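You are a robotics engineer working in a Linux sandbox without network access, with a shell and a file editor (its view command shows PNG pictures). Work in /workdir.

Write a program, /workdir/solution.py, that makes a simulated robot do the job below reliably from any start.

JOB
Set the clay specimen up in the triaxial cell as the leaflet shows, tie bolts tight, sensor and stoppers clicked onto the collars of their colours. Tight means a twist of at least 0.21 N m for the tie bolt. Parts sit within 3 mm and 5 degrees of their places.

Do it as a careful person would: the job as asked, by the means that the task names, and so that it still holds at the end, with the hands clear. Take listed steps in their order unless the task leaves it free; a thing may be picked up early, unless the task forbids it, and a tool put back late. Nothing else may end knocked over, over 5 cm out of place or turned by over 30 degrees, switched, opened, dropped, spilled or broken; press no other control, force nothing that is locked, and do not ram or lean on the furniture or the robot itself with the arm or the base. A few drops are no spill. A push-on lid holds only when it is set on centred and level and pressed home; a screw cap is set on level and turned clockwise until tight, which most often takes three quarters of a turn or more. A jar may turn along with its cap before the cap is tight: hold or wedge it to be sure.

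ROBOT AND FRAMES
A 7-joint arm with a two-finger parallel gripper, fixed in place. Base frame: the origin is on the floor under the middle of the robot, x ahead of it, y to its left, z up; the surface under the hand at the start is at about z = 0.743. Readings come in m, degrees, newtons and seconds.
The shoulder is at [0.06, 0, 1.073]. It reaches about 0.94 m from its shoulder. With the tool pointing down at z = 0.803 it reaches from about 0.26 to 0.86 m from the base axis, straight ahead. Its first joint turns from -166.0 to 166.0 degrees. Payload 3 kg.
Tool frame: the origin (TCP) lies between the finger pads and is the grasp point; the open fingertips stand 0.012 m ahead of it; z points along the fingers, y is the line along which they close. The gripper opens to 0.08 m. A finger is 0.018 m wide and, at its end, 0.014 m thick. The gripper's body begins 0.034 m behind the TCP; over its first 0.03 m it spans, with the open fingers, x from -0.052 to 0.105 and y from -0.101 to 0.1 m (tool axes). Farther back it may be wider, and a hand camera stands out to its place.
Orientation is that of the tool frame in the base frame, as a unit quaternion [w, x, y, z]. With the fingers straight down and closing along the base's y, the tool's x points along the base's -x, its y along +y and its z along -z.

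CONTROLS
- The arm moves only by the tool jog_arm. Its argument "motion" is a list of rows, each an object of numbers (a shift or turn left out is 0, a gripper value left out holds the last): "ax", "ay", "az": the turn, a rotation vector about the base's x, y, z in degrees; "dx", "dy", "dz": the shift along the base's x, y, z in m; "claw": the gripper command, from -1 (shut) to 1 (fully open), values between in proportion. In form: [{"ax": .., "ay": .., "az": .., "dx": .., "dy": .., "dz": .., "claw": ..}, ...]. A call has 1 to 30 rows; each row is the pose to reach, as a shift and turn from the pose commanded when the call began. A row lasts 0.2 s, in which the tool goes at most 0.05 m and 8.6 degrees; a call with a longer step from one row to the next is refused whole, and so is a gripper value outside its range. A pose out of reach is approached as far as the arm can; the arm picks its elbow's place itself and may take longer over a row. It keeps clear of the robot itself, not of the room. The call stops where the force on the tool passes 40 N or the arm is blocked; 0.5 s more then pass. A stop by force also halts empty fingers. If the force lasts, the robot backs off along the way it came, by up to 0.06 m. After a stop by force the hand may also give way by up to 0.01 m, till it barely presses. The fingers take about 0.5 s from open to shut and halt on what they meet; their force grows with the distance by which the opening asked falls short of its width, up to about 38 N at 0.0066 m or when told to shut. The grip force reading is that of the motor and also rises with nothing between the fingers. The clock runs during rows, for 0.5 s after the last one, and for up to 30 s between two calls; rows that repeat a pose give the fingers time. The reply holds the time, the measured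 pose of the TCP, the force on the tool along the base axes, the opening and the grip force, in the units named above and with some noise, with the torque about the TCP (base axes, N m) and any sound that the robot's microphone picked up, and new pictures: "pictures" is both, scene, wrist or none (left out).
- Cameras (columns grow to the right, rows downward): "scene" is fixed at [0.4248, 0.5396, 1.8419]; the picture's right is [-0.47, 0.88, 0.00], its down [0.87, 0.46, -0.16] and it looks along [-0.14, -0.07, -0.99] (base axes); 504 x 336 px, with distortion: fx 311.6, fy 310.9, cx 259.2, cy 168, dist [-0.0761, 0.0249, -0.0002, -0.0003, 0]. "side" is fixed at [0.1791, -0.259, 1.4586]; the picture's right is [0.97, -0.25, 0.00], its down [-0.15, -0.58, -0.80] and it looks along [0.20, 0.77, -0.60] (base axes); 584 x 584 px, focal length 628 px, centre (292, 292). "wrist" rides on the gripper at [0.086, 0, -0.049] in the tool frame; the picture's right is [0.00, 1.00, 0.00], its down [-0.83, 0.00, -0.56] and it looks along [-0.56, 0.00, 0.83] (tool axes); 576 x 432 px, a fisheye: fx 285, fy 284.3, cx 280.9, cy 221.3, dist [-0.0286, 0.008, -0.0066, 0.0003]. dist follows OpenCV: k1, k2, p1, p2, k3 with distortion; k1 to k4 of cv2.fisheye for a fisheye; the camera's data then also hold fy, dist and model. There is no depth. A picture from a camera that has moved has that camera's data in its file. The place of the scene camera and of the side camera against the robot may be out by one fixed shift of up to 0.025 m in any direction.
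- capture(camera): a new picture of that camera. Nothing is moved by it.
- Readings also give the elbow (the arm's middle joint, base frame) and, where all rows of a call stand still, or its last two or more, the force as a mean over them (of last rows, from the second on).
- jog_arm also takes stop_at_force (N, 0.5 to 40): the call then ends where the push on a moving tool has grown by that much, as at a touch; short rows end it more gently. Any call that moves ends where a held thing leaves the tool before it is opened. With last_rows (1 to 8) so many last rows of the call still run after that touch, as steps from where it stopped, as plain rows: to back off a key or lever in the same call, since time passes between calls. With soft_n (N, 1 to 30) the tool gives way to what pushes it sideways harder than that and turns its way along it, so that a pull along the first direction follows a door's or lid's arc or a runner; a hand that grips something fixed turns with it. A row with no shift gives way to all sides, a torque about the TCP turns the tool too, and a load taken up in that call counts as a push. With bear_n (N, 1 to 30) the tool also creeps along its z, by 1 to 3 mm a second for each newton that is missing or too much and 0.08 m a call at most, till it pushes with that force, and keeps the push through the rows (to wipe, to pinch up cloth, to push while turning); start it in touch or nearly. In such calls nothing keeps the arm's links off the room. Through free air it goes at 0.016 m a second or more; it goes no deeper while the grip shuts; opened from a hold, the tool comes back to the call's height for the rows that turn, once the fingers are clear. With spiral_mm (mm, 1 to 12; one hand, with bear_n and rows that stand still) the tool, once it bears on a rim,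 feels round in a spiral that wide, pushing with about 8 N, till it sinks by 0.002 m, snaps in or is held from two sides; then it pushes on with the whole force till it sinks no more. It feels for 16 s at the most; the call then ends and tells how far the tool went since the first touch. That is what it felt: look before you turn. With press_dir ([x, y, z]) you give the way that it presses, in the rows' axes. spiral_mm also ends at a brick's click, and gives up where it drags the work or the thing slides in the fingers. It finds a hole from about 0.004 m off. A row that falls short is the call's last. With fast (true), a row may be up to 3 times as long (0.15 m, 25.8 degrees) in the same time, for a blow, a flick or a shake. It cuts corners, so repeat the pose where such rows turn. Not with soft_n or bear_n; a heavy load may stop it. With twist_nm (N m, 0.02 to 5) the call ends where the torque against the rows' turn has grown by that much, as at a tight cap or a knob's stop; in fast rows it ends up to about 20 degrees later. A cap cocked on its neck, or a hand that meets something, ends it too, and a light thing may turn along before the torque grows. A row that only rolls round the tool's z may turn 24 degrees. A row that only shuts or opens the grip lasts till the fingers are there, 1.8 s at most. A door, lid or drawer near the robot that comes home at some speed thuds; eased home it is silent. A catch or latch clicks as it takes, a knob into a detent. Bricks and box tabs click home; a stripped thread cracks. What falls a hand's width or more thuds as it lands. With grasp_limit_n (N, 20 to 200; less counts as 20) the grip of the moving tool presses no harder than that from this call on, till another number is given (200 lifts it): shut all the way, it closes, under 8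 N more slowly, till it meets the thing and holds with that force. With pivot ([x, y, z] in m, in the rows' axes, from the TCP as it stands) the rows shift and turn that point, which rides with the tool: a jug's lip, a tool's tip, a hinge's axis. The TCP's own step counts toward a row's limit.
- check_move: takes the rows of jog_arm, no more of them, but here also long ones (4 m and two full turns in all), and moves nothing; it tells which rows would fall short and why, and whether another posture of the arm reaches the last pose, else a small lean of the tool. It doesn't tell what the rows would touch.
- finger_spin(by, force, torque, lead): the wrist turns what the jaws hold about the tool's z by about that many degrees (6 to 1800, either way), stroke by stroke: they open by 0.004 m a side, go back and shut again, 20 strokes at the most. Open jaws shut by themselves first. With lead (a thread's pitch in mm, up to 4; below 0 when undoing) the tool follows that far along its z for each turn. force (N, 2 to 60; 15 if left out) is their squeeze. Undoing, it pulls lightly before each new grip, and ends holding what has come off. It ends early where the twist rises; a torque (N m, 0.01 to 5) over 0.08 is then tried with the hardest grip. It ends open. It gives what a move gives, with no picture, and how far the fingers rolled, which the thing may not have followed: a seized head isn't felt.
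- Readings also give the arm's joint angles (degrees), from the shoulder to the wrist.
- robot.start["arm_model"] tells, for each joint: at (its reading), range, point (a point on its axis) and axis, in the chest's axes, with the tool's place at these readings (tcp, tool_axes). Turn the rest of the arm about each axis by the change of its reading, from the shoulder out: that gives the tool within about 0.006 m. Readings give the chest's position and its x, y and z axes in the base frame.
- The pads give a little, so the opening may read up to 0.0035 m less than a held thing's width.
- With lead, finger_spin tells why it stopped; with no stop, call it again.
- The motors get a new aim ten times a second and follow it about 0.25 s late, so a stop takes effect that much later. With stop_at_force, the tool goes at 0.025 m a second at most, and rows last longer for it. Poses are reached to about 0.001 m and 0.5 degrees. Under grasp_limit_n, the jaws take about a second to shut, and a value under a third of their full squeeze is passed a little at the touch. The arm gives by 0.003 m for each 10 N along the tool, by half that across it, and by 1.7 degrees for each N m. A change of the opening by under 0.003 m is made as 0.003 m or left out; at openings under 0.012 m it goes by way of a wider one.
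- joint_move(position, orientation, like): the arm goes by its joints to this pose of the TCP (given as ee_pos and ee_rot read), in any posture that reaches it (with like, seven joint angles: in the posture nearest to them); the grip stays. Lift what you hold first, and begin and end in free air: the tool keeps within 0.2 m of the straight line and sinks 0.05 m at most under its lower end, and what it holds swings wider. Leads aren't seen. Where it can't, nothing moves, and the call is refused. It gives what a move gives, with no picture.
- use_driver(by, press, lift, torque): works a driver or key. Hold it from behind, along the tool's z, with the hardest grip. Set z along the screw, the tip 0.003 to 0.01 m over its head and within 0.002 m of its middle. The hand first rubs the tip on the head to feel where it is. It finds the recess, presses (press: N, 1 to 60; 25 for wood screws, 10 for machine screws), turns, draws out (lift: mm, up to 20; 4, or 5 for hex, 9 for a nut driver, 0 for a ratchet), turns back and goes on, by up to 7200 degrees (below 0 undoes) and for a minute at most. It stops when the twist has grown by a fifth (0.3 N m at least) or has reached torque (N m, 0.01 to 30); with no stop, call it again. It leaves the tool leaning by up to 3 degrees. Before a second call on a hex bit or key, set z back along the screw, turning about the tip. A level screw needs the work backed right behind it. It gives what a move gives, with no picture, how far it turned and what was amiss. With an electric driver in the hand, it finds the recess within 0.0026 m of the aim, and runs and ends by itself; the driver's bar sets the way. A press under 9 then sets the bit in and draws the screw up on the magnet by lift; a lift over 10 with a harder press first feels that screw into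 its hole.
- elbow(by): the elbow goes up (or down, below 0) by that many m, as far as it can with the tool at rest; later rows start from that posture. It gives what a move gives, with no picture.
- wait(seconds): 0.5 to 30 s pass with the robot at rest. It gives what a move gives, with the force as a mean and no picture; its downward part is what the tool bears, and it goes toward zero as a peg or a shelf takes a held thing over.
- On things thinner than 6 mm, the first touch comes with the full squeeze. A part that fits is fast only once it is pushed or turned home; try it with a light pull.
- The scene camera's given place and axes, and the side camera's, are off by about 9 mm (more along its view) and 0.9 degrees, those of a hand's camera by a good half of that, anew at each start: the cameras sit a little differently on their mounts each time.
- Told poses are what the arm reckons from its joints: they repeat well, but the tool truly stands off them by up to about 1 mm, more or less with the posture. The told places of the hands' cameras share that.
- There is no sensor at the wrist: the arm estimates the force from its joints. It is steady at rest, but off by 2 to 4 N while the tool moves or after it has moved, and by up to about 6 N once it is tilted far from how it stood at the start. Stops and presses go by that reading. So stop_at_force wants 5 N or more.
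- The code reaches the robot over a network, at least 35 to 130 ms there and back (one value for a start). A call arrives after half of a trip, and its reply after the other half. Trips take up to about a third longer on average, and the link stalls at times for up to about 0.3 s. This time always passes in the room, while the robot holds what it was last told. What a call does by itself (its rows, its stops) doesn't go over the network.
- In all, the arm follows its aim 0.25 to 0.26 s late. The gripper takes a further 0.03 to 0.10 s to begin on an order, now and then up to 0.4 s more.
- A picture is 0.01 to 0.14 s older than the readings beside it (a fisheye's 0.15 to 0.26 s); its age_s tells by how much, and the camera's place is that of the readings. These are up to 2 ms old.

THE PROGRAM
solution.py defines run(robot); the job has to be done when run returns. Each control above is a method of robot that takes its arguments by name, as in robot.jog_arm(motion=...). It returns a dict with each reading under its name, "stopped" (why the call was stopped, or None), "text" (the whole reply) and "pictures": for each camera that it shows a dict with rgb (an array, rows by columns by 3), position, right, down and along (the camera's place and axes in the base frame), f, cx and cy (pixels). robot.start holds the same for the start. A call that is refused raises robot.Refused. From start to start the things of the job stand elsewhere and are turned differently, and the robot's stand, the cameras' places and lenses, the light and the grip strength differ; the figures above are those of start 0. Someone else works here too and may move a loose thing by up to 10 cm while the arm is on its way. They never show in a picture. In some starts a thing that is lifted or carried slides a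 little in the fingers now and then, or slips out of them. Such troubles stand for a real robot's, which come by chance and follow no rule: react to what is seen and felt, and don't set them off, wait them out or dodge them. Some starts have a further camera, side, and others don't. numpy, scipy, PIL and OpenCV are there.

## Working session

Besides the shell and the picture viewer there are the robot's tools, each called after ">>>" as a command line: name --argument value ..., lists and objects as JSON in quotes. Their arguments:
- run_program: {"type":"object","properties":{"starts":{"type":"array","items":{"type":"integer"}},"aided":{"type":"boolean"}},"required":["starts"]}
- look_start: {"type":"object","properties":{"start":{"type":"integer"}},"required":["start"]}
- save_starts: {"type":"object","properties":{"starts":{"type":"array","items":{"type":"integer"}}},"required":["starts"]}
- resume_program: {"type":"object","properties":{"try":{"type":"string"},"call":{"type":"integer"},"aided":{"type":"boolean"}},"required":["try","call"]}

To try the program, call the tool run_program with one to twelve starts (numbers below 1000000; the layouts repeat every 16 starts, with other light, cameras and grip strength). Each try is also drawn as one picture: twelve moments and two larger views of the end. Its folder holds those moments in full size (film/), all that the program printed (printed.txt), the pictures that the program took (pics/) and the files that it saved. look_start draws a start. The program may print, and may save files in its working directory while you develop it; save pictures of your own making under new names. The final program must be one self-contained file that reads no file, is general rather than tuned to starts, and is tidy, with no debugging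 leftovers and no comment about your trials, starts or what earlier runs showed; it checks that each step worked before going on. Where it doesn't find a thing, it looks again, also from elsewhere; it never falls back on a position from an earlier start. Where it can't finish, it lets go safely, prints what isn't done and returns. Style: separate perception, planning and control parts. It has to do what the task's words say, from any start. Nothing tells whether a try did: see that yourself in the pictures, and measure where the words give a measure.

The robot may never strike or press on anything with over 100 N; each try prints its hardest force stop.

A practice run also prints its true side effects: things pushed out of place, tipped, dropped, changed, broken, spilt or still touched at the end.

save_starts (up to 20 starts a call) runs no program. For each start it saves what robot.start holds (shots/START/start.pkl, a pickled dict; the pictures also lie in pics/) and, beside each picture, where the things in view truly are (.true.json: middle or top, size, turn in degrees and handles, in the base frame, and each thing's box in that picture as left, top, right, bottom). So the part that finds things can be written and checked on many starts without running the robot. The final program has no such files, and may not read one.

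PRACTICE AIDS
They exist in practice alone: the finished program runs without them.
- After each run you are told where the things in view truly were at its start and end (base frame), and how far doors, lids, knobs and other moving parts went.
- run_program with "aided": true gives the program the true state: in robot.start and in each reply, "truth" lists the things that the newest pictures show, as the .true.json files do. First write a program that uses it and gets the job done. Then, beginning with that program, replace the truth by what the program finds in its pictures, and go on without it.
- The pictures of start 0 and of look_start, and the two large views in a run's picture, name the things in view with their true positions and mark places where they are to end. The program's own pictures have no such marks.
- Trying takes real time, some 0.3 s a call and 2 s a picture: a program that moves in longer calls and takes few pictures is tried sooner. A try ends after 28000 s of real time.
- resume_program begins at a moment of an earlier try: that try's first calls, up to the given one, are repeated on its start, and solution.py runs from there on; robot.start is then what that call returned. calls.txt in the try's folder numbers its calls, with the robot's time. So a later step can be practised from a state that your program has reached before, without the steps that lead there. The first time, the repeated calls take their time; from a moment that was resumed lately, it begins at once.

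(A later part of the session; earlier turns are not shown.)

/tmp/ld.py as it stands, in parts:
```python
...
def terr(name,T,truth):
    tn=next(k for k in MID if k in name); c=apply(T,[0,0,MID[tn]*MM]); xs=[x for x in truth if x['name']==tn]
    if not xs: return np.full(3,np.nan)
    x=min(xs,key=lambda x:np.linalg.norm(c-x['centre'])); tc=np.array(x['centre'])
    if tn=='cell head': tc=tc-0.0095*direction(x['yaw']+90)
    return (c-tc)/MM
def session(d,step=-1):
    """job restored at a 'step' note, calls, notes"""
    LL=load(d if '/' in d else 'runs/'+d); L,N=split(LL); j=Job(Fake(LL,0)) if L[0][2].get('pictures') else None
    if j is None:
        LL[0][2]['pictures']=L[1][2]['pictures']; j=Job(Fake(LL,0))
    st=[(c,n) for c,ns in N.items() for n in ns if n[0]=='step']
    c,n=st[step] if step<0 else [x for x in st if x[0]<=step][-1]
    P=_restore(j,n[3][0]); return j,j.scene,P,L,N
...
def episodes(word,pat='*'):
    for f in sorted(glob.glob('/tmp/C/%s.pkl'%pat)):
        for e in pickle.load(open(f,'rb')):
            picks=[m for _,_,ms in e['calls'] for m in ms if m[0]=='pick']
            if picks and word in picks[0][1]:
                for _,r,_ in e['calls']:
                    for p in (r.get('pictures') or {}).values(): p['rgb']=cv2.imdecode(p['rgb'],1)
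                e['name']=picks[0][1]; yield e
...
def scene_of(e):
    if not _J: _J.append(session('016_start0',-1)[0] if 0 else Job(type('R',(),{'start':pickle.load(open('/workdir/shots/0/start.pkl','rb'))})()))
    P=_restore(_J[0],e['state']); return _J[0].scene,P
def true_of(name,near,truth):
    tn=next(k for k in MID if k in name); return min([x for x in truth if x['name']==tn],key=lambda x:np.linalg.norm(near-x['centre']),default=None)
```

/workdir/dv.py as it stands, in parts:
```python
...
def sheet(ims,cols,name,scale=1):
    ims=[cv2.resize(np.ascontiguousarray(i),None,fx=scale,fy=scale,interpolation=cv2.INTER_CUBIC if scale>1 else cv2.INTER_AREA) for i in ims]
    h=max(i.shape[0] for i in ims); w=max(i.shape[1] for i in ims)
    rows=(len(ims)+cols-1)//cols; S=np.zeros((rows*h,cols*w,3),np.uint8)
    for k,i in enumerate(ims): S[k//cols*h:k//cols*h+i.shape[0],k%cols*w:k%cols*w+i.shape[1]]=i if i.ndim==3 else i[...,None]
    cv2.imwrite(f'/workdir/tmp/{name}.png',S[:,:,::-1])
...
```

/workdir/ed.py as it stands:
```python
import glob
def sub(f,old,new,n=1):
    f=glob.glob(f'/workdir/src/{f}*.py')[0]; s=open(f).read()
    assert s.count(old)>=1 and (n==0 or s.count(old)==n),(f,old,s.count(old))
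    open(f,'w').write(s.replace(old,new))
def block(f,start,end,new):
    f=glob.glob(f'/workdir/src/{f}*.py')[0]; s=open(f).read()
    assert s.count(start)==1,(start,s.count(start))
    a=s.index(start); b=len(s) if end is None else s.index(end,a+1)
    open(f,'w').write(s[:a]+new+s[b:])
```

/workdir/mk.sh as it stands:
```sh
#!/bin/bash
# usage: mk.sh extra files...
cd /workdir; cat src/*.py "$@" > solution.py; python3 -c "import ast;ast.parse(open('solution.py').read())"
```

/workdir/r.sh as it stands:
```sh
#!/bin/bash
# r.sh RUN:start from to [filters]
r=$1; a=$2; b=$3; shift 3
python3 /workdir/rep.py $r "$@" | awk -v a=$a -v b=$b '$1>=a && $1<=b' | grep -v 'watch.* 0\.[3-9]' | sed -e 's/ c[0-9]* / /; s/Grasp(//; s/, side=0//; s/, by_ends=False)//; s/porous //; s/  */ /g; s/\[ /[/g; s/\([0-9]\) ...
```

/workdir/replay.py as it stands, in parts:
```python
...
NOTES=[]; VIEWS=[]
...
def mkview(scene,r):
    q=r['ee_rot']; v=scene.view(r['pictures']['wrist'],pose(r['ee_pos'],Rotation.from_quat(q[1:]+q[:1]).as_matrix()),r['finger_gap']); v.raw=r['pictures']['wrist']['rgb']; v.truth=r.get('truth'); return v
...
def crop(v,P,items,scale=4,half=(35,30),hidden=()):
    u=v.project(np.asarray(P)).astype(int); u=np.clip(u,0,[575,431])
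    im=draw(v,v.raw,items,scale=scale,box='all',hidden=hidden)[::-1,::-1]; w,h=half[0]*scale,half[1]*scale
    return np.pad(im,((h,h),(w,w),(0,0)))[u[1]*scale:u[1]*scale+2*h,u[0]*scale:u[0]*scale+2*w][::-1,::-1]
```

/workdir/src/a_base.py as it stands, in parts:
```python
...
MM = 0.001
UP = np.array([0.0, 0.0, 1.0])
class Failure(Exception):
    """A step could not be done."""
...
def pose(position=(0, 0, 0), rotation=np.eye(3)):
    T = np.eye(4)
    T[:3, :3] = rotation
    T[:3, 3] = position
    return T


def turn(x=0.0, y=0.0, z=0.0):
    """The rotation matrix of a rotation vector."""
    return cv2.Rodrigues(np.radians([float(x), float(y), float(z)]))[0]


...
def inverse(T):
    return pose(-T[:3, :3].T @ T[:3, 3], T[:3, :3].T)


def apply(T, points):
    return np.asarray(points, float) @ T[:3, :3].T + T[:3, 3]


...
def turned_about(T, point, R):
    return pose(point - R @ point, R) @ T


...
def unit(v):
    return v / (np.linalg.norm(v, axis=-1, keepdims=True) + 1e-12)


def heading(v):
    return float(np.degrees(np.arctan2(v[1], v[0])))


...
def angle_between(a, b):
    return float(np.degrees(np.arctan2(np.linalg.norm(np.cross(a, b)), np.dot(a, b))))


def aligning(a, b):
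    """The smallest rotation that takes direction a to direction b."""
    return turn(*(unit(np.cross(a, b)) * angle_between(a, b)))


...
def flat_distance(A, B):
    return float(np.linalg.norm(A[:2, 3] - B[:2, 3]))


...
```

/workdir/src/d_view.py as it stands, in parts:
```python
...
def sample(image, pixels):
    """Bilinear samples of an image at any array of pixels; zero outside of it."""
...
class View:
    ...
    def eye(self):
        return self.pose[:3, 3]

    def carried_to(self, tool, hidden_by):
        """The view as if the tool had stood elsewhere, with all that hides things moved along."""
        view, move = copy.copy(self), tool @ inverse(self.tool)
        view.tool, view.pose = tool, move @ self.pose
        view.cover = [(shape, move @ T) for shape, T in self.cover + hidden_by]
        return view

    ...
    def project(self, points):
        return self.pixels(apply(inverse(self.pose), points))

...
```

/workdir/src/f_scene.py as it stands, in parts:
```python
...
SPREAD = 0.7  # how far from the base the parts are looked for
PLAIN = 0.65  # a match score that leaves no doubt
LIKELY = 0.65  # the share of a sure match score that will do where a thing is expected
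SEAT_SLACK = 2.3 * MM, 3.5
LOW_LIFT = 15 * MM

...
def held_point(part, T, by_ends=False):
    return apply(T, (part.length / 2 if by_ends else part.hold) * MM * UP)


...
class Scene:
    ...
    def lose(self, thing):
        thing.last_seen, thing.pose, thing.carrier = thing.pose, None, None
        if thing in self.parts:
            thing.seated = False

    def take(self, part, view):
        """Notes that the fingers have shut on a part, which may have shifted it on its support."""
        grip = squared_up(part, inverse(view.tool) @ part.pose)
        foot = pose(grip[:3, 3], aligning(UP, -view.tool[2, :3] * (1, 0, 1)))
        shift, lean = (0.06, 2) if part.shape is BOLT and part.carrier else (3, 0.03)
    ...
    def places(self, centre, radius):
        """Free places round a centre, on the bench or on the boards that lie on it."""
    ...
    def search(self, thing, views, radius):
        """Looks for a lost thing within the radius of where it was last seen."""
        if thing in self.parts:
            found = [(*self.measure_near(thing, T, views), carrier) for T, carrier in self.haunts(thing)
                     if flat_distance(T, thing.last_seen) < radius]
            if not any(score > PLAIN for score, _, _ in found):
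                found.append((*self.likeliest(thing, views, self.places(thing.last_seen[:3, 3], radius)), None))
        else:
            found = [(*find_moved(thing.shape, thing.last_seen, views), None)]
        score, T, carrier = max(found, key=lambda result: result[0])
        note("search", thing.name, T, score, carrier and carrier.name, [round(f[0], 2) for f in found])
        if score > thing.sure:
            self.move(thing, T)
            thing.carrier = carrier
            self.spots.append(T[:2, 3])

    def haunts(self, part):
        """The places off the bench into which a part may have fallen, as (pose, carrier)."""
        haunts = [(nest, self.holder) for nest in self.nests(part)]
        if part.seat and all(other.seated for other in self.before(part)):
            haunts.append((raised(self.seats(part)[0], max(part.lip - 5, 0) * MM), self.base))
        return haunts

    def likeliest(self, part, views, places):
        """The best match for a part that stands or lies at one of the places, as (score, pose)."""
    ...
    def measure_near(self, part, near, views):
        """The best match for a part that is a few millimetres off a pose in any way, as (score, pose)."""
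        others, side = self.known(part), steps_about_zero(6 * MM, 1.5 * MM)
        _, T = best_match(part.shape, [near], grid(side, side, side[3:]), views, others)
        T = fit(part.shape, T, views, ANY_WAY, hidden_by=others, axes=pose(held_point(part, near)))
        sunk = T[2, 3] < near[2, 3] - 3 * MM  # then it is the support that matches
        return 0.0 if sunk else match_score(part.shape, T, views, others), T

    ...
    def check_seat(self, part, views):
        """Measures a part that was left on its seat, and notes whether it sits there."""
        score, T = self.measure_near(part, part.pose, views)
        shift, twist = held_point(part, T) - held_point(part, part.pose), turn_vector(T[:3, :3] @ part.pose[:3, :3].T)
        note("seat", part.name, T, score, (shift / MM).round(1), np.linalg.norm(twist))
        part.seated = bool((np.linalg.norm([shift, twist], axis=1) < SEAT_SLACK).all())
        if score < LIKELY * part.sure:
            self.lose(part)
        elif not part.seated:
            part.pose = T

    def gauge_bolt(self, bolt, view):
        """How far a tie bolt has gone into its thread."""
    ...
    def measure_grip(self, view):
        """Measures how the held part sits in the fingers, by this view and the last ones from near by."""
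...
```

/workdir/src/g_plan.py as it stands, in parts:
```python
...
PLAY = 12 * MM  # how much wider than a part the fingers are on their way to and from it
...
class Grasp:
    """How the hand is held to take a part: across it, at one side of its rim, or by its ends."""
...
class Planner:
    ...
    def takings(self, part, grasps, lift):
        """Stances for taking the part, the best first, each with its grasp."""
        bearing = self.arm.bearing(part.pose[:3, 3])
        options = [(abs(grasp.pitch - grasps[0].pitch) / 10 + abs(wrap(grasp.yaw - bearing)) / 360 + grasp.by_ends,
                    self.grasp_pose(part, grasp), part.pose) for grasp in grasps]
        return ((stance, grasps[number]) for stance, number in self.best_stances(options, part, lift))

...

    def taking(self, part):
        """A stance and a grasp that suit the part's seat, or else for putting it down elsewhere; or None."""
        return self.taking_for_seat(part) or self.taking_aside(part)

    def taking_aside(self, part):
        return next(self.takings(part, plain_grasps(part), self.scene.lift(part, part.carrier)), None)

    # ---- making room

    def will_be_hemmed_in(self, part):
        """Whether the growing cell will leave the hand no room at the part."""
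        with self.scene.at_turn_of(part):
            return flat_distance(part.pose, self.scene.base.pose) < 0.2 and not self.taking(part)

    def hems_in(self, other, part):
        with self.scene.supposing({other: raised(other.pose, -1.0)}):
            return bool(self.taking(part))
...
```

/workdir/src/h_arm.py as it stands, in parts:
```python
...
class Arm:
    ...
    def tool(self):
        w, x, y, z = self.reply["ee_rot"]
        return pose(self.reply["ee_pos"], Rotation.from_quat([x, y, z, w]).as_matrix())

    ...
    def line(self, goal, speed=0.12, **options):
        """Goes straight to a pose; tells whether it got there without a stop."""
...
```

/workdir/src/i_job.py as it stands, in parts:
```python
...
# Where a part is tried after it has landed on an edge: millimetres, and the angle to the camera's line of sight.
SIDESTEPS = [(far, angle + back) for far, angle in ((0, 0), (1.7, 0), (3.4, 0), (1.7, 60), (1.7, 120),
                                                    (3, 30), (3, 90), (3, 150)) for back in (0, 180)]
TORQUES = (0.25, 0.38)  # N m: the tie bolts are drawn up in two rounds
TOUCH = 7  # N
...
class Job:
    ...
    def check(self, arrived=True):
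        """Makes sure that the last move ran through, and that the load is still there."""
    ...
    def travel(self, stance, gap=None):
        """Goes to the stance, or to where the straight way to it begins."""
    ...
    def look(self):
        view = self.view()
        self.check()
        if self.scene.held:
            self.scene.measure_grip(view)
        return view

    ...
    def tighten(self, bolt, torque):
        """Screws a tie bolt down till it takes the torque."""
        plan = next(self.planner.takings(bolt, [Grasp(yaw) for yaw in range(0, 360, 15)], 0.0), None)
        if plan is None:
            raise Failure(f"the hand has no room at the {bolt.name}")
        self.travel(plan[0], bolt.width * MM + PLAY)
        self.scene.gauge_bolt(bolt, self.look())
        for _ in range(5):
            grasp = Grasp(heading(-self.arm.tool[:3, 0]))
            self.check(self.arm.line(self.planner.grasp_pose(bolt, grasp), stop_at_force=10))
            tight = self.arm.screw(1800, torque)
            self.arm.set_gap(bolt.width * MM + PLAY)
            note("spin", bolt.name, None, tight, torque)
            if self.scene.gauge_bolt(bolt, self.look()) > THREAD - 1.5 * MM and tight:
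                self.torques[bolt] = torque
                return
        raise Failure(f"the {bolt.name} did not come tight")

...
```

```bash
cd /workdir && cat > /tmp/t1.py <<'EOF'
exec(open('/tmp/ld.py').read())
word=sys.argv[1]
for e in episodes(word):
    S,P=scene_of(e); part=P[e['name']]; out=[]; alts=[]
    if part.pose is None: continue
    for c,r,ms in e['calls']:
        for m in ms:
            if m[0]=='confirm' and m[1]==part.name and S.held is None: part.pose=m[2]
        ih=[m for m in ms if m[0]=='in hand']
        if ih and r.get('pictures'):
            v=mkview(S,r); NOTES.clear()
            h=heading(np.cross(v.tool[:3,1],UP)); er=lambda T:turn(z=-h)@terr(part.name,T,r['truth'])
            if ih[0][3][0]==-1.0:
                out.append('pre %.1f %.1f %.1f'%tuple(er(part.pose))); S.take(part,v)
            elif S.held: S.measure_grip(v)
            else: continue
            alts+=[(n[3+1]-n[3])/max(n[5],1e-9) for n in NOTES if n[0]=='grip']
            out.append('%.1f %.1f %.1f'%tuple(er(v.tool@S.grip)))
            if len(out)>6: break
    if out: print(e['d'],part.name,' | '.join(out[:3]+out[-1:]),'lead %.2f %.2f'%(max(alts[::2],default=0),max(alts[1::2],default=0)))
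EOF
for w in bolt disc specimen platen wall head piston ball stopper sensor; do python3 /tmp/t1.py $w > /tmp/o_$w.txt 2>&1 & done; wait; cat /tmp/o_{bolt,disc,specimen,platen,wall,head,piston,ball,stopper,sensor}.txt | sed 's/_start/:/; s/porous //'; nproc
```

```text
021:0 tie bolt 1 pre 2.4 0.1 -0.4 | 2.2 1.4 -0.4 | 1.9 0.7 -0.1 | 2.8 -0.5 -0.2 lead 0.13 0.12
021:0 tie bolt 2 pre 1.5 -0.4 -0.4 | 1.4 0.5 -0.4 | 2.3 0.2 -0.4 | 2.0 0.3 -0.3 lead 0.08 0.07
021:0 tie bolt 3 pre 0.5 -0.9 -0.4 | 0.1 0.1 -0.4 | 0.6 0.4 0.5 | 0.4 0.1 0.0 lead 0.05 0.04
021:2 tie bolt 1 pre 1.9 -0.5 0.6 | 1.8 -1.1 0.6 | 1.6 -0.6 -0.2 | 2.2 -0.2 -5.7 lead 0.13 0.13
021:2 tie bolt 1 pre 1.3 0.0 -1.8 | 2.9 0.1 -1.8 | 2.4 0.8 -1.8 | 2.5 0.3 -2.7 lead 0.08 0.06
021:3 tie bolt 1 pre 0.9 0.2 -0.5 | 0.9 -1.7 -0.5 | 0.8 -0.8 0.0 | 0.5 -0.1 -0.2 lead 0.05 0.05
021:3 tie bolt 2 pre 6.6 0.2 -0.7 | 6.5 0.4 -0.7 | 6.9 1.3 -0.6 | 7.9 -0.1 1.2 lead 0.14 0.13
021:3 tie bolt 2 pre 1.2 -1.4 -0.4 | 1.5 -1.3 -0.4 | 0.4 -0.3 -0.4 | 0.4 0.2 -0.7 lead 0.05 0.04
021:3 tie bolt 2 pre -0.4 1.7 -0.6 | 0.2 4.0 -0.6 | -1.5 1.4 -0.8 | -1.2 -0.5 -0.3 lead 0.09 0.02
021:3 tie bolt 2 pre 20.2 -15.7 3.8 | 19.0 -13.1 3.8 | 19.2 -13.9 4.5 | 16.9 -14.0 -0.9 lead 0.15 0.15
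021:4 tie bolt 1 pre 2.7 -0.6 0.2 | 3.4 0.3 0.2 | 3.0 0.3 0.8 | 3.3 -0.0 -0.2 lead 0.05 0.05
021:4 tie bolt 2 pre 4.1 0.3 0.2 | 4.8 1.2 0.2 | 4.7 -0.2 0.8 | 4.6 0.5 0.2 lead 0.03 0.04
021:4 tie bolt 3 pre 4.4 0.2 0.2 | 5.3 0.2 0.2 | 5.1 0.0 1.2 | 5.4 -0.0 0.3 lead 0.03 -0.00
021:5 tie bolt 1 pre 1.8 0.6 0.3 | 1.2 2.3 0.3 | 1.6 0.8 1.2 | 2.6 -0.7 2.4 lead 0.09 0.10
021:5 tie bolt 1 pre -2.0 1.8 0.4 | -1.4 -0.1 0.4 | -1.7 0.3 0.5 | -2.1 0.5 0.2 lead 0.04 0.03
021:5 tie bolt 2 pre 7.8 1.1 0.0 | 7.9 1.9 0.0 | 7.6 1.7 0.4 | 7.4 1.2 1.8 lead 0.12 0.09
021:5 tie bolt 3 pre 2.5 0.3 0.3 | 3.0 0.8 0.3 | 3.2 0.6 0.7 | 4.3 0.7 -0.4 lead 0.04 0.04
021:6 tie bolt 1 pre 1.9 1.7 1.0 | 1.5 2.6 1.0 | 1.5 1.4 2.5 | 2.8 -1.7 2.7 lead 0.09 0.11
021:6 tie bolt 1 pre 1.3 3.5 0.5 | 2.1 -4.5 0.0 | -0.6 -0.9 0.8 | -0.3 -1.3 0.4 lead 0.06 0.07
021:6 tie bolt 2 pre 1.8 0.9 1.0 | 1.5 1.7 1.0 | 1.1 1.8 1.2 | 2.7 -1.0 2.5 lead 0.10 0.08
021:6 tie bolt 2 pre -4.5 -2.1 0.6 | -3.7 -5.0 0.5 | 1.6 -1.5 0.2 | 1.8 -1.6 0.4 lead 0.06 0.07
021:7 tie bolt 1 pre 3.7 -0.1 0.3 | 3.4 1.3 0.3 | 3.5 0.7 0.2 | 2.3 0.3 3.0 lead 0.14 0.13
021:7 tie bolt 2 pre 0.8 -0.4 0.4 | 0.7 1.1 0.4 | 1.2 0.6 0.7 | 1.6 0.3 0.8 lead 0.08 0.08
021:7 tie bolt 3 pre -1.2 -0.5 0.3 | -1.0 -0.3 0.3 | -0.3 -0.8 0.7 | -1.3 -0.1 0.2 lead 0.02 0.01
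021:9 tie bolt 1 pre 1.7 -0.2 0.1 | 2.8 0.2 0.1 | 2.6 -0.2 -0.1 | 2.2 -0.7 0.1 lead -0.00 -0.00
021:9 tie bolt 2 pre 0.1 -0.7 0.0 | 1.5 -0.4 0.0 | 1.3 0.3 0.1 | 1.8 -0.5 0.8 lead -0.01 0.01
021:9 tie bolt 3 pre 0.2 -0.5 0.1 | 0.8 -1.0 0.1 | 1.6 -0.4 0.7 | 0.8 -0.1 0.5 lead 0.01 0.00
021:0 lower disc pre -0.5 -0.5 -0.3 | -0.2 -0.4 -0.3 | -0.4 -0.4 -0.4 | -0.3 0.6 -0.1 lead 0.00 0.02
021:0 upper disc pre -0.9 0.4 -0.3 | -1.0 0.1 -0.3 | -0.3 -0.3 0.5 | -0.3 -0.9 0.2 lead 0.00 0.01
021:2 lower disc pre 0.3 -0.2 -0.3 | -0.5 0.1 -0.2 | -0.7 0.3 -0.1 | -0.7 0.9 0.2 lead 0.00 0.02
021:2 upper disc pre -0.8 -0.1 -0.3 | -0.6 -0.4 -0.3 | 0.1 -0.4 0.1 | -0.3 0.5 0.4 lead -0.00 -0.00
021:3 lower disc pre -0.5 0.7 -0.3 | -0.5 -0.2 -0.3 | -0.6 0.2 0.5 | -0.8 -0.3 -0.1 lead 0.01 0.03
021:3 upper disc pre -0.4 0.0 -0.4 | -0.9 0.6 -0.4 | -0.8 0.6 0.4 | -1.0 -0.8 -0.4 lead 0.01 0.01
021:4 lower disc pre -0.7 0.5 0.1 | -0.7 -0.3 0.1 | -0.8 -0.0 1.0 | -0.4 -0.5 0.6 lead 0.02 0.03
021:4 upper disc pre -0.2 0.1 0.2 | -0.6 0.4 0.3 | -1.0 0.5 0.7 | -0.7 0.4 1.1 lead 0.01 0.02
021:5 lower disc pre 0.1 0.8 0.3 | 0.4 1.1 0.4 | -0.2 1.2 0.2 | 0.9 -0.1 0.9 lead 0.01 0.02
021:5 upper disc pre 0.9 1.1 0.3 | 0.6 0.5 0.4 | 0.1 0.8 0.3 | -0.6 -0.6 0.3 lead 0.01 0.02
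021:6 lower disc pre 0.5 0.6 1.2 | 0.5 0.9 1.2 | 0.2 1.1 1.0 | 0.1 0.8 0.9 lead 0.01 0.03
021:6 upper disc pre 0.8 0.4 1.2 | 0.3 0.2 1.2 | 0.5 0.2 1.0 | -1.1 -1.0 1.0 lead 0.01 0.02
021:7 lower disc pre 0.1 -0.2 0.3 | 0.4 -0.2 0.3 | 0.3 0.0 0.1 | -0.2 1.2 0.1 lead 0.01 0.02
021:7 upper disc pre -0.3 -0.2 0.6 | -0.8 -0.6 0.6 | -0.9 -0.4 0.5 | -0.8 0.5 0.7 lead 0.01 0.01
021:9 lower disc pre 0.4 -0.4 0.2 | 0.7 -0.3 0.2 | 0.7 0.0 -0.3 | -1.2 -0.8 -0.2 lead 0.00 0.01
021:9 upper disc pre -1.0 -0.7 0.3 | -0.6 -0.9 0.3 | -0.0 -0.6 -0.2 | -0.2 0.8 0.3 lead 0.02 0.02
021:0 clay specimen pre -0.4 0.1 -0.7 | -0.3 -0.5 -0.8 | -0.2 -0.5 0.0 | 0.5 0.2 -0.7 lead 0.01 0.01
021:2 clay specimen pre 0.5 -0.6 0.4 | 0.3 -0.2 0.3 | 0.1 -0.4 -0.1 | 1.0 -0.2 -0.7 lead 0.03 0.03
021:3 clay specimen pre 0.1 -0.1 -0.7 | 0.0 -0.2 -0.8 | 0.0 0.3 -0.5 | -0.2 0.4 -0.2 lead 0.02 0.02
021:4 clay specimen pre 0.4 0.2 -0.2 | 0.2 0.7 -0.3 | 0.0 0.2 -0.6 | 0.5 0.2 -0.5 lead 0.00 0.00
021:5 clay specimen pre 0.9 0.1 -0.0 | 1.0 0.9 -0.1 | 0.7 0.7 0.0 | 0.8 0.3 0.3 lead -0.00 0.00
021:6 clay specimen pre 1.0 1.2 -0.3 | 1.3 1.4 -0.3 | 1.1 0.4 0.1 | 0.7 -1.3 0.7 lead 0.01 0.01
021:7 clay specimen pre 0.5 -0.5 0.2 | 0.1 -0.4 0.2 | 0.6 -0.2 0.4 | -0.0 0.9 0.6 lead 0.01 0.01
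021:9 clay specimen pre 0.6 -1.1 -0.1 | 0.8 -0.7 -0.1 | 0.4 -0.5 -0.1 | 0.5 0.6 -0.1 lead 0.01 0.00
021:0 top platen pre -0.4 -0.2 -0.5 | -0.3 -0.3 -0.5 | -0.5 -0.3 -0.2 | -0.4 0.4 -0.9 lead 0.00 0.03
021:2 top platen pre -0.5 -0.7 0.5 | -0.6 -0.5 0.4 | -0.5 -0.3 0.4 | -0.3 -0.1 0.7 lead 0.01 0.02
021:3 top platen pre -0.2 -0.2 -0.6 | -0.3 -0.0 -0.6 | -1.1 0.6 -0.1 | -0.2 -0.3 0.2 lead 0.01 0.04
021:4 top platen pre -0.4 -0.5 -0.1 | -0.5 -0.2 -0.2 | -0.6 0.0 0.3 | -0.5 -0.6 0.1 lead 0.01 0.03
021:5 top platen pre -0.4 1.0 0.1 | -0.4 0.8 0.0 | 0.1 1.2 0.7 | -0.1 0.1 0.5 lead 0.02 0.05
021:6 top platen pre 1.8 0.5 0.9 | 1.7 0.7 0.9 | 1.1 1.2 1.2 | 0.1 -1.3 0.6 lead 0.02 0.04
021:7 top platen pre 0.4 -0.7 0.2 | 0.3 -0.1 0.2 | 0.1 -0.5 0.4 | -0.3 0.2 0.0 lead 0.00 0.02
021:9 top platen pre -0.2 -0.8 -0.2 | 0.4 -1.0 -0.2 | -0.3 -0.8 0.2 | -0.3 1.5 0.2 lead 0.01 0.04
021:0 cell wall pre 0.0 0.3 -0.8 | -0.4 0.6 -1.0 | -0.1 0.1 -0.7 | 0.3 -0.7 -0.7 lead 0.00 0.05
021:2 cell wall pre -0.6 -0.5 0.3 | 0.6 -0.5 0.3 | 0.4 -0.0 -0.1 | -0.6 0.5 -0.6 lead 0.00 0.05
021:3 cell wall pre 1.7 -0.4 -0.8 | -0.5 0.6 -0.8 | 0.2 0.5 -0.2 | -0.1 0.5 -0.6 lead 0.00 0.00
021:4 cell wall pre -0.4 -1.1 -0.3 | 0.1 -0.5 -0.3 | 0.3 0.2 -0.0 | 0.1 -0.2 0.0 lead 0.02 0.02
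021:5 cell wall pre 0.6 0.6 0.1 | 0.7 0.6 0.0 | 0.7 1.0 -0.1 | 0.2 0.8 0.1 lead 0.02 0.01
021:6 cell wall pre 1.3 1.0 0.9 | 2.1 1.2 1.1 | 1.7 0.7 1.0 | 0.5 -1.6 0.3 lead 0.00 0.06
021:7 cell wall pre 0.5 0.9 0.2 | 0.3 0.2 0.2 | 0.2 -0.2 0.4 | -0.3 0.2 0.1 lead 0.00 0.00
021:9 cell wall pre 0.4 -0.7 -0.4 | 0.4 -0.4 -0.4 | -0.3 -0.8 -0.7 | -0.2 -0.7 -0.6 lead 0.00 0.00
021:9 cell wall pre 0.5 0.4 -0.4 | 0.5 -0.5 -0.5 | -0.1 -0.2 -0.6 | 0.6 -0.0 -0.0 lead 0.00 0.01
021:0 cell head pre -0.6 0.7 -0.6 | -0.4 0.6 -0.5 | -0.6 0.1 -0.1 | 0.1 0.3 0.3 lead -0.00 -0.00
021:2 cell head pre -0.4 -0.9 0.6 | -0.5 -0.9 0.5 | -0.1 -0.6 0.4 | 0.7 -0.1 0.5 lead 0.01 0.00
021:3 cell head pre 1.3 1.2 0.5 | 0.5 0.8 0.5 | 0.3 0.5 -0.2 | 0.1 0.9 -0.5 lead -0.00 0.00
021:4 cell head pre 0.5 0.2 -0.1 | 0.3 -0.0 0.0 | 0.4 -0.2 0.6 | 1.0 0.1 0.0 lead -0.00 -0.00
021:5 cell head pre 0.7 1.1 0.2 | 0.7 1.3 0.1 | 1.1 1.0 0.6 | -0.3 -0.2 0.8 lead 0.01 0.00
021:6 cell head pre 1.0 1.0 0.9 | 0.9 0.9 0.9 | 1.1 1.3 1.3 | 0.9 1.0 1.2 lead 0.04 0.01
021:7 cell head pre 0.1 -1.1 0.6 | 0.2 -0.8 0.5 | -0.4 -1.1 0.2 | 0.7 -0.2 0.6 lead 0.02 0.00
021:9 cell head pre 0.6 -0.9 -0.1 | 0.5 -0.9 0.1 | 0.0 -0.4 0.7 | -0.1 -0.5 0.7 lead 0.03 0.03
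021:0 loading piston pre -1.1 0.3 0.0 | -1.2 0.0 0.0 | -0.7 -0.5 -0.2 | -1.3 0.4 -0.2 lead 0.03 0.02
021:5 loading piston pre -0.1 0.7 0.6 | -0.2 0.7 0.6 | -0.7 0.9 0.1 | -1.2 -0.3 0.6 lead 0.03 0.03
021:7 loading piston pre -0.5 -0.1 -0.1 | -0.1 0.2 -0.1 | -0.2 -0.1 0.8 | 0.1 0.4 -0.3 lead -0.00 0.00
021:9 loading piston pre -0.8 0.9 0.4 | -1.1 0.8 0.4 | -0.3 1.0 0.3 | -0.8 0.3 -0.0 lead 0.00 0.01
021:0 steel ball pre -0.5 0.1 -1.0 | 0.3 -0.1 -1.0 | 0.6 0.5 -0.6 | 0.1 0.5 -1.2 lead 0.03 0.15
021:5 steel ball pre 0.7 0.8 -0.1 | 1.1 0.9 -0.1 | 1.4 0.3 0.2 | 1.6 0.2 -0.2 lead 0.02 0.04
021:7 steel ball pre -0.4 -1.1 0.2 | -0.6 -0.6 0.2 | -0.3 -0.7 -0.5 | -0.7 -0.2 0.2 lead 0.00 0.03
021:9 steel ball pre 0.2 -0.5 -0.1 | 0.5 -0.5 -0.1 | 0.6 -0.3 -0.3 | 0.4 -0.4 -0.7 lead 0.03 0.03
021:0 blue stopper pre -0.5 0.4 -0.5 | -0.4 0.0 -0.5 | 0.1 0.1 0.2 | -0.2 -0.1 -0.5 lead 0.01 0.01
021:0 red stopper pre -0.0 0.5 -0.4 | -0.5 0.6 -0.4 | -1.0 -0.1 -0.1 | 0.4 0.1 -1.1 lead -0.02 0.00
021:5 blue stopper pre -1.3 0.1 1.2 | -1.3 -0.2 1.2 | -1.2 -0.2 0.1 | 0.9 0.5 0.5 lead 0.18 0.20
021:5 red stopper pre 1.0 0.2 1.1 | 1.0 0.3 1.1 | 0.5 -0.5 -0.2 | 1.0 0.4 -1.1 lead 0.02 -0.02
021:5 red stopper pre 0.1 0.1 0.1 | -0.2 0.2 0.1 | 0.2 1.3 -0.4 | 1.4 -0.8 0.3 lead 0.18 0.01
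021:6 blue stopper pre 1.4 -0.4 0.8 | 1.4 -1.1 0.8 | 1.6 -1.2 1.2 | 0.5 0.9 0.9 lead 0.00 -0.00
021:7 blue stopper pre -1.3 0.1 0.3 | -1.4 -0.3 0.3 | -1.1 -0.1 -0.3 | 0.8 -0.3 -0.0 lead 0.00 -0.02
021:7 red stopper pre -0.9 -1.2 0.3 | -0.9 -0.8 0.3 | -1.2 -0.1 0.2 | 0.5 -0.5 0.6 lead 0.01 0.01
021:9 blue stopper pre 0.4 0.0 -0.0 | 0.1 -0.1 -0.0 | -0.0 -0.5 0.6 | -0.2 -0.0 0.4 lead 0.15 0.01
021:9 red stopper pre -0.2 -0.8 -0.2 | -0.3 -1.1 -0.2 | -0.7 -0.9 0.2 | -1.6 1.5 -0.4 lead 0.01 0.05
021:9 red stopper pre -0.1 -0.4 0.0 | -0.2 -0.2 -0.0 | 0.1 -0.7 0.3 | 0.1 -0.9 -0.5 lead 0.01 0.03
021:0 pressure sensor pre -1.1 0.4 -0.6 | -1.5 0.1 -0.6 | -1.4 0.1 -0.4 | -0.9 -0.1 -0.8 lead -0.01 0.12
021:0 pressure sensor pre -0.1 -0.1 0.6 | -0.1 0.0 0.6 | -0.5 -0.1 -0.6 | -0.1 0.7 -0.4 lead 0.13 0.15
021:5 pressure sensor pre 1.1 -0.6 -0.1 | 1.2 -0.5 -0.1 | 0.8 -0.5 0.1 | 0.9 -0.4 -0.3 lead 0.00 0.04
021:5 pressure sensor pre -0.4 -0.1 0.1 | -0.2 0.7 0.1 | 0.0 0.9 0.2 | 0.7 0.5 -0.0 lead 0.02 0.14
021:7 pressure sensor pre -0.3 -0.1 0.2 | -0.1 0.3 0.2 | -0.4 0.4 -0.2 | 0.9 -0.1 0.8 lead 0.00 0.03
021:9 pressure sensor pre -0.7 0.1 -0.2 | -0.7 0.1 -0.2 | -0.6 -0.8 -0.7 | 0.5 -0.7 -0.2 lead 0.03 0.08
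021:9 pressure sensor pre -0.7 -0.2 -0.1 | -0.4 -0.2 -0.1 | -0.1 -0.9 0.6 | 0.4 -0.2 -0.4 lead 0.14 0.05
2
```

```bash
cd /workdir && cat > /tmp/e2.py <<'EOF'
import sys; sys.path.insert(0,'/workdir')
from ed import *
sub('f_','SEAT_SLACK = 2.3 * MM, 3.5\n','')
sub('f_','''        part.seated = bool((np.linalg.norm([shift, twist], axis=1) < SEAT_SLACK).all())
''','''        aside = 2.3 * MM if part in self.kinds["stack"] else 4 * MM  # the seats of the others centre them
        part.seated = bool(np.linalg.norm(shift[:2]) < aside and abs(shift[2]) < 2.3 * MM and np.linalg.norm(twist) < 3.5)
''')
block('f_','        if thing in self.parts:\n            found = [(*self.measure_near','        else:\n            found = [(*find_moved','''        if thing in self.parts:
            found = [(*self.measure_near(thing, T, views), carrier) for T, carrier in self.haunts(thing)
                     if flat_distance(T, thing.last_seen) < radius]
            found = [(1.25 * score, T, carrier) for score, T, carrier in found]  # few places, few chance matches
            if not any(score > PLAIN for score, _, _ in found):
                found.append((*self.likeliest(thing, views, self.places(thing.last_seen[:3, 3], radius)), None))
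''')
sub('f_','PLAIN = 0.65','PLAIN = 0.75')
block('i_','        plan = next(self.planner.takings(bolt','            tight = self.arm.screw','''        plan = self.planner.screwing(bolt)
        self.travel(plan, bolt.width * MM + PLAY)
        self.scene.gauge_bolt(bolt, self.look())
        for _ in range(5):
            R = aligning(self.arm.tool[:3, 2], plan.tool[:3, 2]) @ self.arm.tool[:3, :3]
            self.check(self.arm.line(pose(held_point(bolt, bolt.pose) - bolt.depth * MM * R[:, 2], R), stop_at_force=10))
''')
sub('g_','''    # ---- making room
''','''    def screwing(self, bolt):
        """A stance for turning a tie bolt. The hand leans a little only where it does not reach otherwise."""
        for pitch in (0, 2, 4, 6, 9):
            for stance, _ in self.takings(bolt, [Grasp(yaw, pitch) for yaw in range(0, 360, 15)], 0.0):
                return stance
        raise Failure(f"the hand has no room at the {bolt.name}")

    # ---- making room
''')
block('i_','SIDESTEPS = [','TORQUES =','''SIDESTEPS = [(far, angle + back) for far, angle in ((0, 0), (1.7, 0), (3.4, 0), (1.7, 60), (1.7, 120), (5.1, 0),
                                                    (3, 30), (3, 90), (3, 150), (6.8, 0)) for back in (0, 180)]
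''')
EOF
python3 /tmp/e2.py && ./mk.sh rec.py && python3 /tmp/lint.py; cat > /tmp/t2.py <<'EOF'
exec(open('/tmp/ld.py').read())
j,S,P,L,N=session('021_start4',-1)
for b in S.kinds['bolts']:
    t=time.time(); s=j.planner.screwing(b); print(angle_between(s.tool[:3,2],-UP),heading(-s.tool[:3,0]),s.joints.round(),time.time()-t)
EOF
python3 /tmp/t2.py; for s in 2 3 6; do ./r.sh 21:$s 0 9999 down seat setback | grep -i bolt | head -24; echo; done
```

```text
undefined STATE 2177
long 1182 122
long 2065 121
2.0000000000000098 59.99999999999999 [61. 61. -0. 42. -0. 75.  1.] 0.5156619548797607
7.016709298534876e-15 75.0 [67. 41.  0. 78.  0. 61. -8.] 0.14562034606933594
7.016709298534876e-15 75.0 [ 58.  34.   0.  89.   0.  57. -17.] 0.14791321754455566
275 t538 down tie bolt 1 [-0.4 0.7 -0.3] [-0 0 0] [-1.9, 1.5, 4.7]
283 t551 seat tie bolt 1 err [-2.9 -9.8 12.3] tilt 0.6/1 0.291 [-7 7.4 -1.4] 0.6
283 t551 setback set the tie bolt 1 in the tie bolt 1 does not sit right
327 t707 setback check the cell the tie bolt 1 was not found
367 t860 setback check the cell the tie bolt 1 was not found
411 t1022 setback check the cell the tie bolt 1 was not found
501 t1229 setback set the tie bolt 1 in there is no place to put the tie bolt 1 down
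501 t1229 setback check the cell there is no place to put the tie bolt 1 down
501 t1229 setback check the cell there is no place to put the tie bolt 1 down
501 t1229 setback check the cell there is no place to put the tie bolt 1 down
501 t1229 setback check the cell there is no place to put the tie bolt 1 down

266 t536 down tie bolt 1 [0.4 1.5 -1.4] [-0 -0 0] [0.0, 1.0, -0.2]
273 t548 seat tie bolt 1 err [-1.6 -1.3 -0.7] tilt 1.2/0 0.785 [0 0.7 -0.3] 1.2
296 t597 down tie bolt 2 [-0.5 0 1.8] [0 0 0] [-0.4, 0.5, 4.3]
303 t613 seat tie bolt 2 err [1.4 -0.2 -0.4] tilt 1.3/2 0.333 [3.3 0.9 4 ] 1.32
303 t613 setback set the tie bolt 2 in the tie bolt 2 does not sit right
311 t626 setback set the tie bolt 2 in the tie bolt 2 had left its place
340 t703 down tie bolt 2 [0.4 0.2 2.1] [-0 -0 0] [0.5, 1.2, 2.8]
347 t714 seat tie bolt 2 err [-4.1 -1.4 -0.5] tilt 0.4/3 0.333 [-1.7 -2.2 4 ] 0.377
347 t714 setback set the tie bolt 2 in the tie bolt 2 does not sit right
369 t761 down tie bolt 2 [-0.7 0.1 -0.1] [0 0 0] [-2.3, 1.1, 4.4]
376 t777 seat tie bolt 2 err [29.3 11.3 3.9] tilt 0.9/20 0.336 [-2.1 -7 3.3] 0.914
376 t777 setback set the tie bolt 2 in the tie bolt 2 does not sit right
401 t832 down tie bolt 2 [-0.3 -0 -0.8] [0 -0 0] [-2.2, 2.4, 2.2]
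408 t846 seat tie bolt 2 err [-48.3 56 -67.1] tilt 0.3/84 0.213 [-1.3 -5.5 -2.6] 0.289
408 t846 setback set the tie bolt 2 in the tie bolt 2 does not sit right
438 t945 setback check the cell the tie bolt 2 was not found
467 t1088 setback check the cell the tie bolt 2 was not found
490 t1138 setback check the cell the tie bolt 2 was not found
507 t1197 setback check the cell the tie bolt 2 was not found

292 t578 down tie bolt 1 [0.3 0.2 1.8] [0 -0 0] [-2.8, 0.2, 5.9]
299 t594 seat tie bolt 1 err [3.7 1.1 0.8] tilt 3.2/4 0.647 [2 -3.4 4.6] 3.21
299 t594 setback set the tie bolt 1 in the tie bolt 1 does not sit right
325 t650 down tie bolt 1 [-0.7 0.5 -1.4] [0 -0 0] [-0.8, 0.4, 2.2]
332 t666 seat tie bolt 1 err [1.3 0 1.1] tilt 0.3/1 0.605 [1.7 -1.5 0.1] 0.325
355 t715 down tie bolt 2 [0 0.2 0.6] [0 -0 0] [-0.2, 3.2, 4.9]
362 t730 seat tie bolt 2 err [3.8 -7.8 0.6] tilt 0.7/6 0.389 [1.7 -5.2 3.5] 0.742
362 t730 setback set the tie bolt 2 in the tie bolt 2 does not sit right
384 t777 down tie bolt 2 [-0.1 0.5 1.3] [0 -0 0] [-1.6, 0.6, 3.4]
391 t792 seat tie bolt 2 err [2.4 -3.4 0.4] tilt 1.5/4 0.371 [2.1 -3.5 4.3] 1.46
391 t792 setback set the tie bolt 2 in the tie bolt 2 does not sit right
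396 t802 setback set the tie bolt 2 in the tie bolt 2 had left its place
433 t948 setback check the cell the tie bolt 2 was not found
470 t1095 setback check the cell the tie bolt 2 was not found
504 t1203 setback check the cell the tie bolt 2 was not found
523 t1266 setback check the cell the tie bolt 2 was not found
556 t1416 setback check the cell the tie bolt 2 was not found
587 t1516 setback check the cell the tie bolt 2 was not found
```

```bash
cd /workdir && cat > /tmp/t3.py <<'EOF'
exec(open('/tmp/ld.py').read())
ims=[]
for e in episodes('bolt','021_start[03579]'):
    S,P=scene_of(e); part=P[e['name']]; k=0
    if part.pose is None or part.carrier is not S.holder: continue
    for c,r,ms in e['calls']:
        ih=[m for m in ms if m[0]=='in hand']
        if ih and r.get('pictures') and ih[0][3][0]!=-1.0:
            k+=1
            if k not in (1,3): continue
            v=mkview(S,r); T=ih[0][2]; x=true_of(part.name,apply(T,[0,0,.088]),r['truth'])
            hp=apply(v.tool,[0,0,.006]); ax=unit(hp-np.array(x['centre'])); tip=np.array(x['centre'])-0.088*ax
            ims.append(crop(v,tip,[],scale=4,half=(20,25)))
sheet(ims[:30],10,'a')
EOF
python3 /tmp/t3.py
```

```text
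(no output)
```

View /workdir/tmp/a.png

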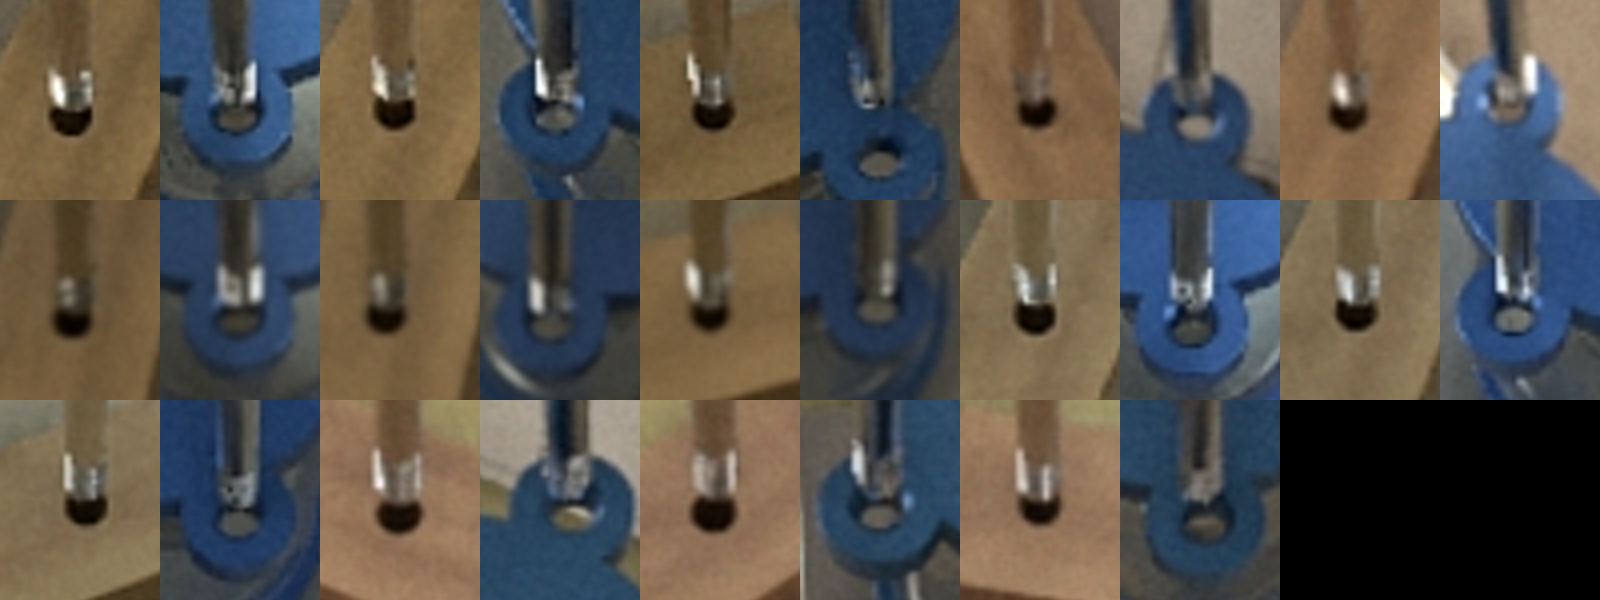

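```bash
cd /workdir && cat > /tmp/t4.py <<'EOF'
exec(open('/tmp/ld.py').read())
def prof(v,G,sw,mode):
    # G grip in tool frame; v in tool frame
    light=v.rgb.min(2)
    light=np.log(light+30)
    out=[]
    for a in sw:
        T=turned_about(G,6*MM*UP,turn(y=a))
        zs=np.arange(-17,42,2.0)
        P=apply(T,zs[:,None]*MM*UP)[:,None]+np.arange(-3.5,3.6,0.7)[:,None]*MM*np.array([0,1,0])
        if mode==0: s=sample(light,v.project(P)).max(1)
        else: s=sample(v.colours['glint'],v.project(P)).max(1)
        m=(zs>-1)&(zs<23)
        out.append(s[m].mean()-s[~m].mean())
    return np.array(out)
sw=np.arange(-9,9.01,0.1)
for e in episodes('bolt'):
    S,P=scene_of(e); part=P[e['name']]; res=[]; G=None; tot=[0,0]; tr=[]
    if part.pose is None: continue
    for c,r,ms in e['calls']:
        ih=[m for m in ms if m[0]=='in hand']
        if ih and r.get('pictures') and ih[0][3][0]!=-1.0 and len(res)<4:
            v=mkview(S,r); T=ih[0][2]; x=true_of(part.name,apply(T,[0,0,.088]),r['truth'])
            hp=apply(v.tool,[0,0,.006]); cl=apply(inverse(v.tool),x['centre']); tr.append(np.degrees(np.arctan2(cl[0],cl[2]-.006)))
            G=pose((0,0,.006),turn(x=180))@pose((0,0,-.1685))
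            vv=v.carried_to(np.eye(4),[])
            ps=[prof(vv,G,sw,m) for m in (0,1)]; tot=[a+b for a,b in zip(tot,ps)]
            res.append('%.1f(%.2f)'%(sw[ps[0].argmax()],ps[0].max()))
    if res: print(e['d'][:3]+':'+e['d'][9:],'true',np.round(tr,1),' '.join(res),'all %.1f glint %.1f'%tuple(sw[t.argmax()] for t in tot))
EOF
python3 /tmp/t4.py
```

```text
020:1 true [1.1 0.8 1.1 1.2] 1.4(0.17) 1.7(0.58) 3.3(0.45) 2.0(0.60) all 2.0 glint 2.0
020:1 true [10.9 10.4 10.4 10.4] -8.9(0.02) 0.7(0.09) 9.0(0.11) -2.2(0.07) all -2.0 glint 9.0
020:1 true [11.3 11.4 11.6 11.6] 3.6(0.05) -7.9(0.01) 6.0(0.03) 3.4(0.02) all 4.0 glint -9.0
020:9 true [11.3 11.1 11.2 10.8] -2.0(0.03) -0.8(0.16) -5.1(0.17) 7.8(0.14) all -0.3 glint -1.9
020:9 true [11.9 11.3 12.  12.1] 5.1(0.02) -0.1(0.02) -1.2(0.03) 6.1(0.05) all -1.1 glint -9.0
020:9 true [1.3 1.7 1.2 1.5] 1.8(0.54) 2.2(0.29) 1.9(0.30) 1.9(0.36) all 1.9 glint 1.7
021:0 true [0.5 0.7 1.  1.2] 1.3(0.70) 1.6(0.45) 1.6(0.41) 1.6(0.40) all 1.6 glint 1.6
021:0 true [1.7 1.  1.4 1.4] 1.9(0.56) 1.9(0.56) 1.6(0.57) 1.9(0.63) all 1.9 glint 2.0
021:0 true [1.4 0.9 1.1 1.1] 1.6(0.48) 2.0(0.38) 2.2(0.43) 3.1(0.44) all 2.0 glint 2.3
021:2 true [ -9.7 -10.2  -9.9 -10. ] -8.8(0.17) -9.0(0.10) -9.0(0.12) -9.0(0.12) all -9.0 glint -8.5
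021:2 true [-19.8 -19.4] 6.8(0.10) -3.2(0.03) all 9.0 glint -9.0
021:3 true [0.7 0.3 0.4 0.5] 1.4(0.08) 2.5(0.31) -0.5(0.14) 3.3(0.18) all 3.0 glint 3.1
021:3 true [0.7 1.  1.  1.4] 1.6(0.48) 5.7(0.20) 2.8(0.21) 2.6(0.20) all 2.0 glint 2.1
021:3 true [0.6 0.3 0.3 0.5] -2.3(0.36) 2.3(0.38) 1.5(0.23) 1.6(0.16) all 2.2 glint 1.2
021:3 true [0.9 1.3 1.3 1. ] 4.6(0.23) 4.0(0.27) 1.9(0.22) 0.7(0.12) all 4.3 glint 4.3
021:3 true [12.4 10.1] 6.3(0.25) -1.8(0.25) all -1.8 glint 6.2
021:4 true [11.  11.2 11.2 11.3] -3.4(0.02) 9.0(0.03) 9.0(0.18) 9.0(0.11) all 9.0 glint -7.4
021:4 true [11.3 11.6 11.2 11.2] 1.5(0.01) -3.1(0.11) -8.0(0.12) -7.4(0.12) all -7.9 glint -9.0
021:4 true [11.7 11.9] 3.8(0.02) -5.5(0.08) all -5.7 glint -4.7
021:5 true [0.1 0.2 0.5 0.7] 1.6(0.17) 1.4(0.59) 1.4(0.63) 1.3(0.54) all 1.4 glint 1.3
021:5 true [ 0.5 -0.1  0.2  0.4] 2.3(0.16) 1.1(0.52) 1.3(0.56) 1.2(0.54) all 1.2 glint 1.2
021:5 true [ 0.5  0.6 -0.   0.3] 1.3(0.20) 1.4(0.73) 1.4(0.62) 1.4(0.63) all 1.4 glint 1.3
021:5 true [1.8 2.4 2.3 2.5] 2.0(0.59) 2.6(0.41) 2.9(0.28) 3.2(0.35) all 2.5 glint 2.5
021:6 true [0.7 1.5 1.4 1.6] 1.5(0.13) 1.8(0.36) 3.2(0.44) 2.5(0.59) all 2.4 glint 2.8
021:6 true [0.8 1.  0.7 1. ] 9.0(0.25) 0.7(0.49) 0.6(0.32) 1.5(0.45) all 0.8 glint 0.5
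021:6 true [0.7 2.1 1.8 1.9] 1.3(0.09) 1.6(0.28) 3.3(0.27) 2.5(0.42) all 2.1 glint 2.1
021:6 true [-0.7 -0.9 -0.8 -0.7] -0.3(0.19) -0.6(0.21) 2.2(0.30) -0.3(0.22) all -0.6 glint 0.8
021:7 true [0.8 0.3 0.3 0.1] 1.3(0.49) 1.6(0.44) 1.9(0.35) 1.5(0.41) all 1.6 glint 1.5
021:7 true [1.1 0.6 1.2 1.3] 1.5(0.47) 1.3(0.51) 1.2(0.51) 1.2(0.69) all 1.3 glint 1.3
021:7 true [2.1 2.  1.6 1.4] 2.2(0.51) 2.5(0.48) 2.5(0.25) 3.1(0.39) all 2.5 glint 2.5
021:9 true [12.4 12.9 12.6 12.1] 4.8(0.07) -3.9(0.06) -4.1(0.04) -3.7(0.06) all -3.9 glint 0.1
021:9 true [11.7 11.7 11.8 12.1] 5.2(0.02) 3.1(0.10) -1.2(0.02) 9.0(0.07) all -1.2 glint -9.0
021:9 true [2.4 2.1 2.2 1.9] 2.7(0.32) 2.7(0.33) 2.5(0.26) 3.1(0.26) all 2.7 glint 2.7
```

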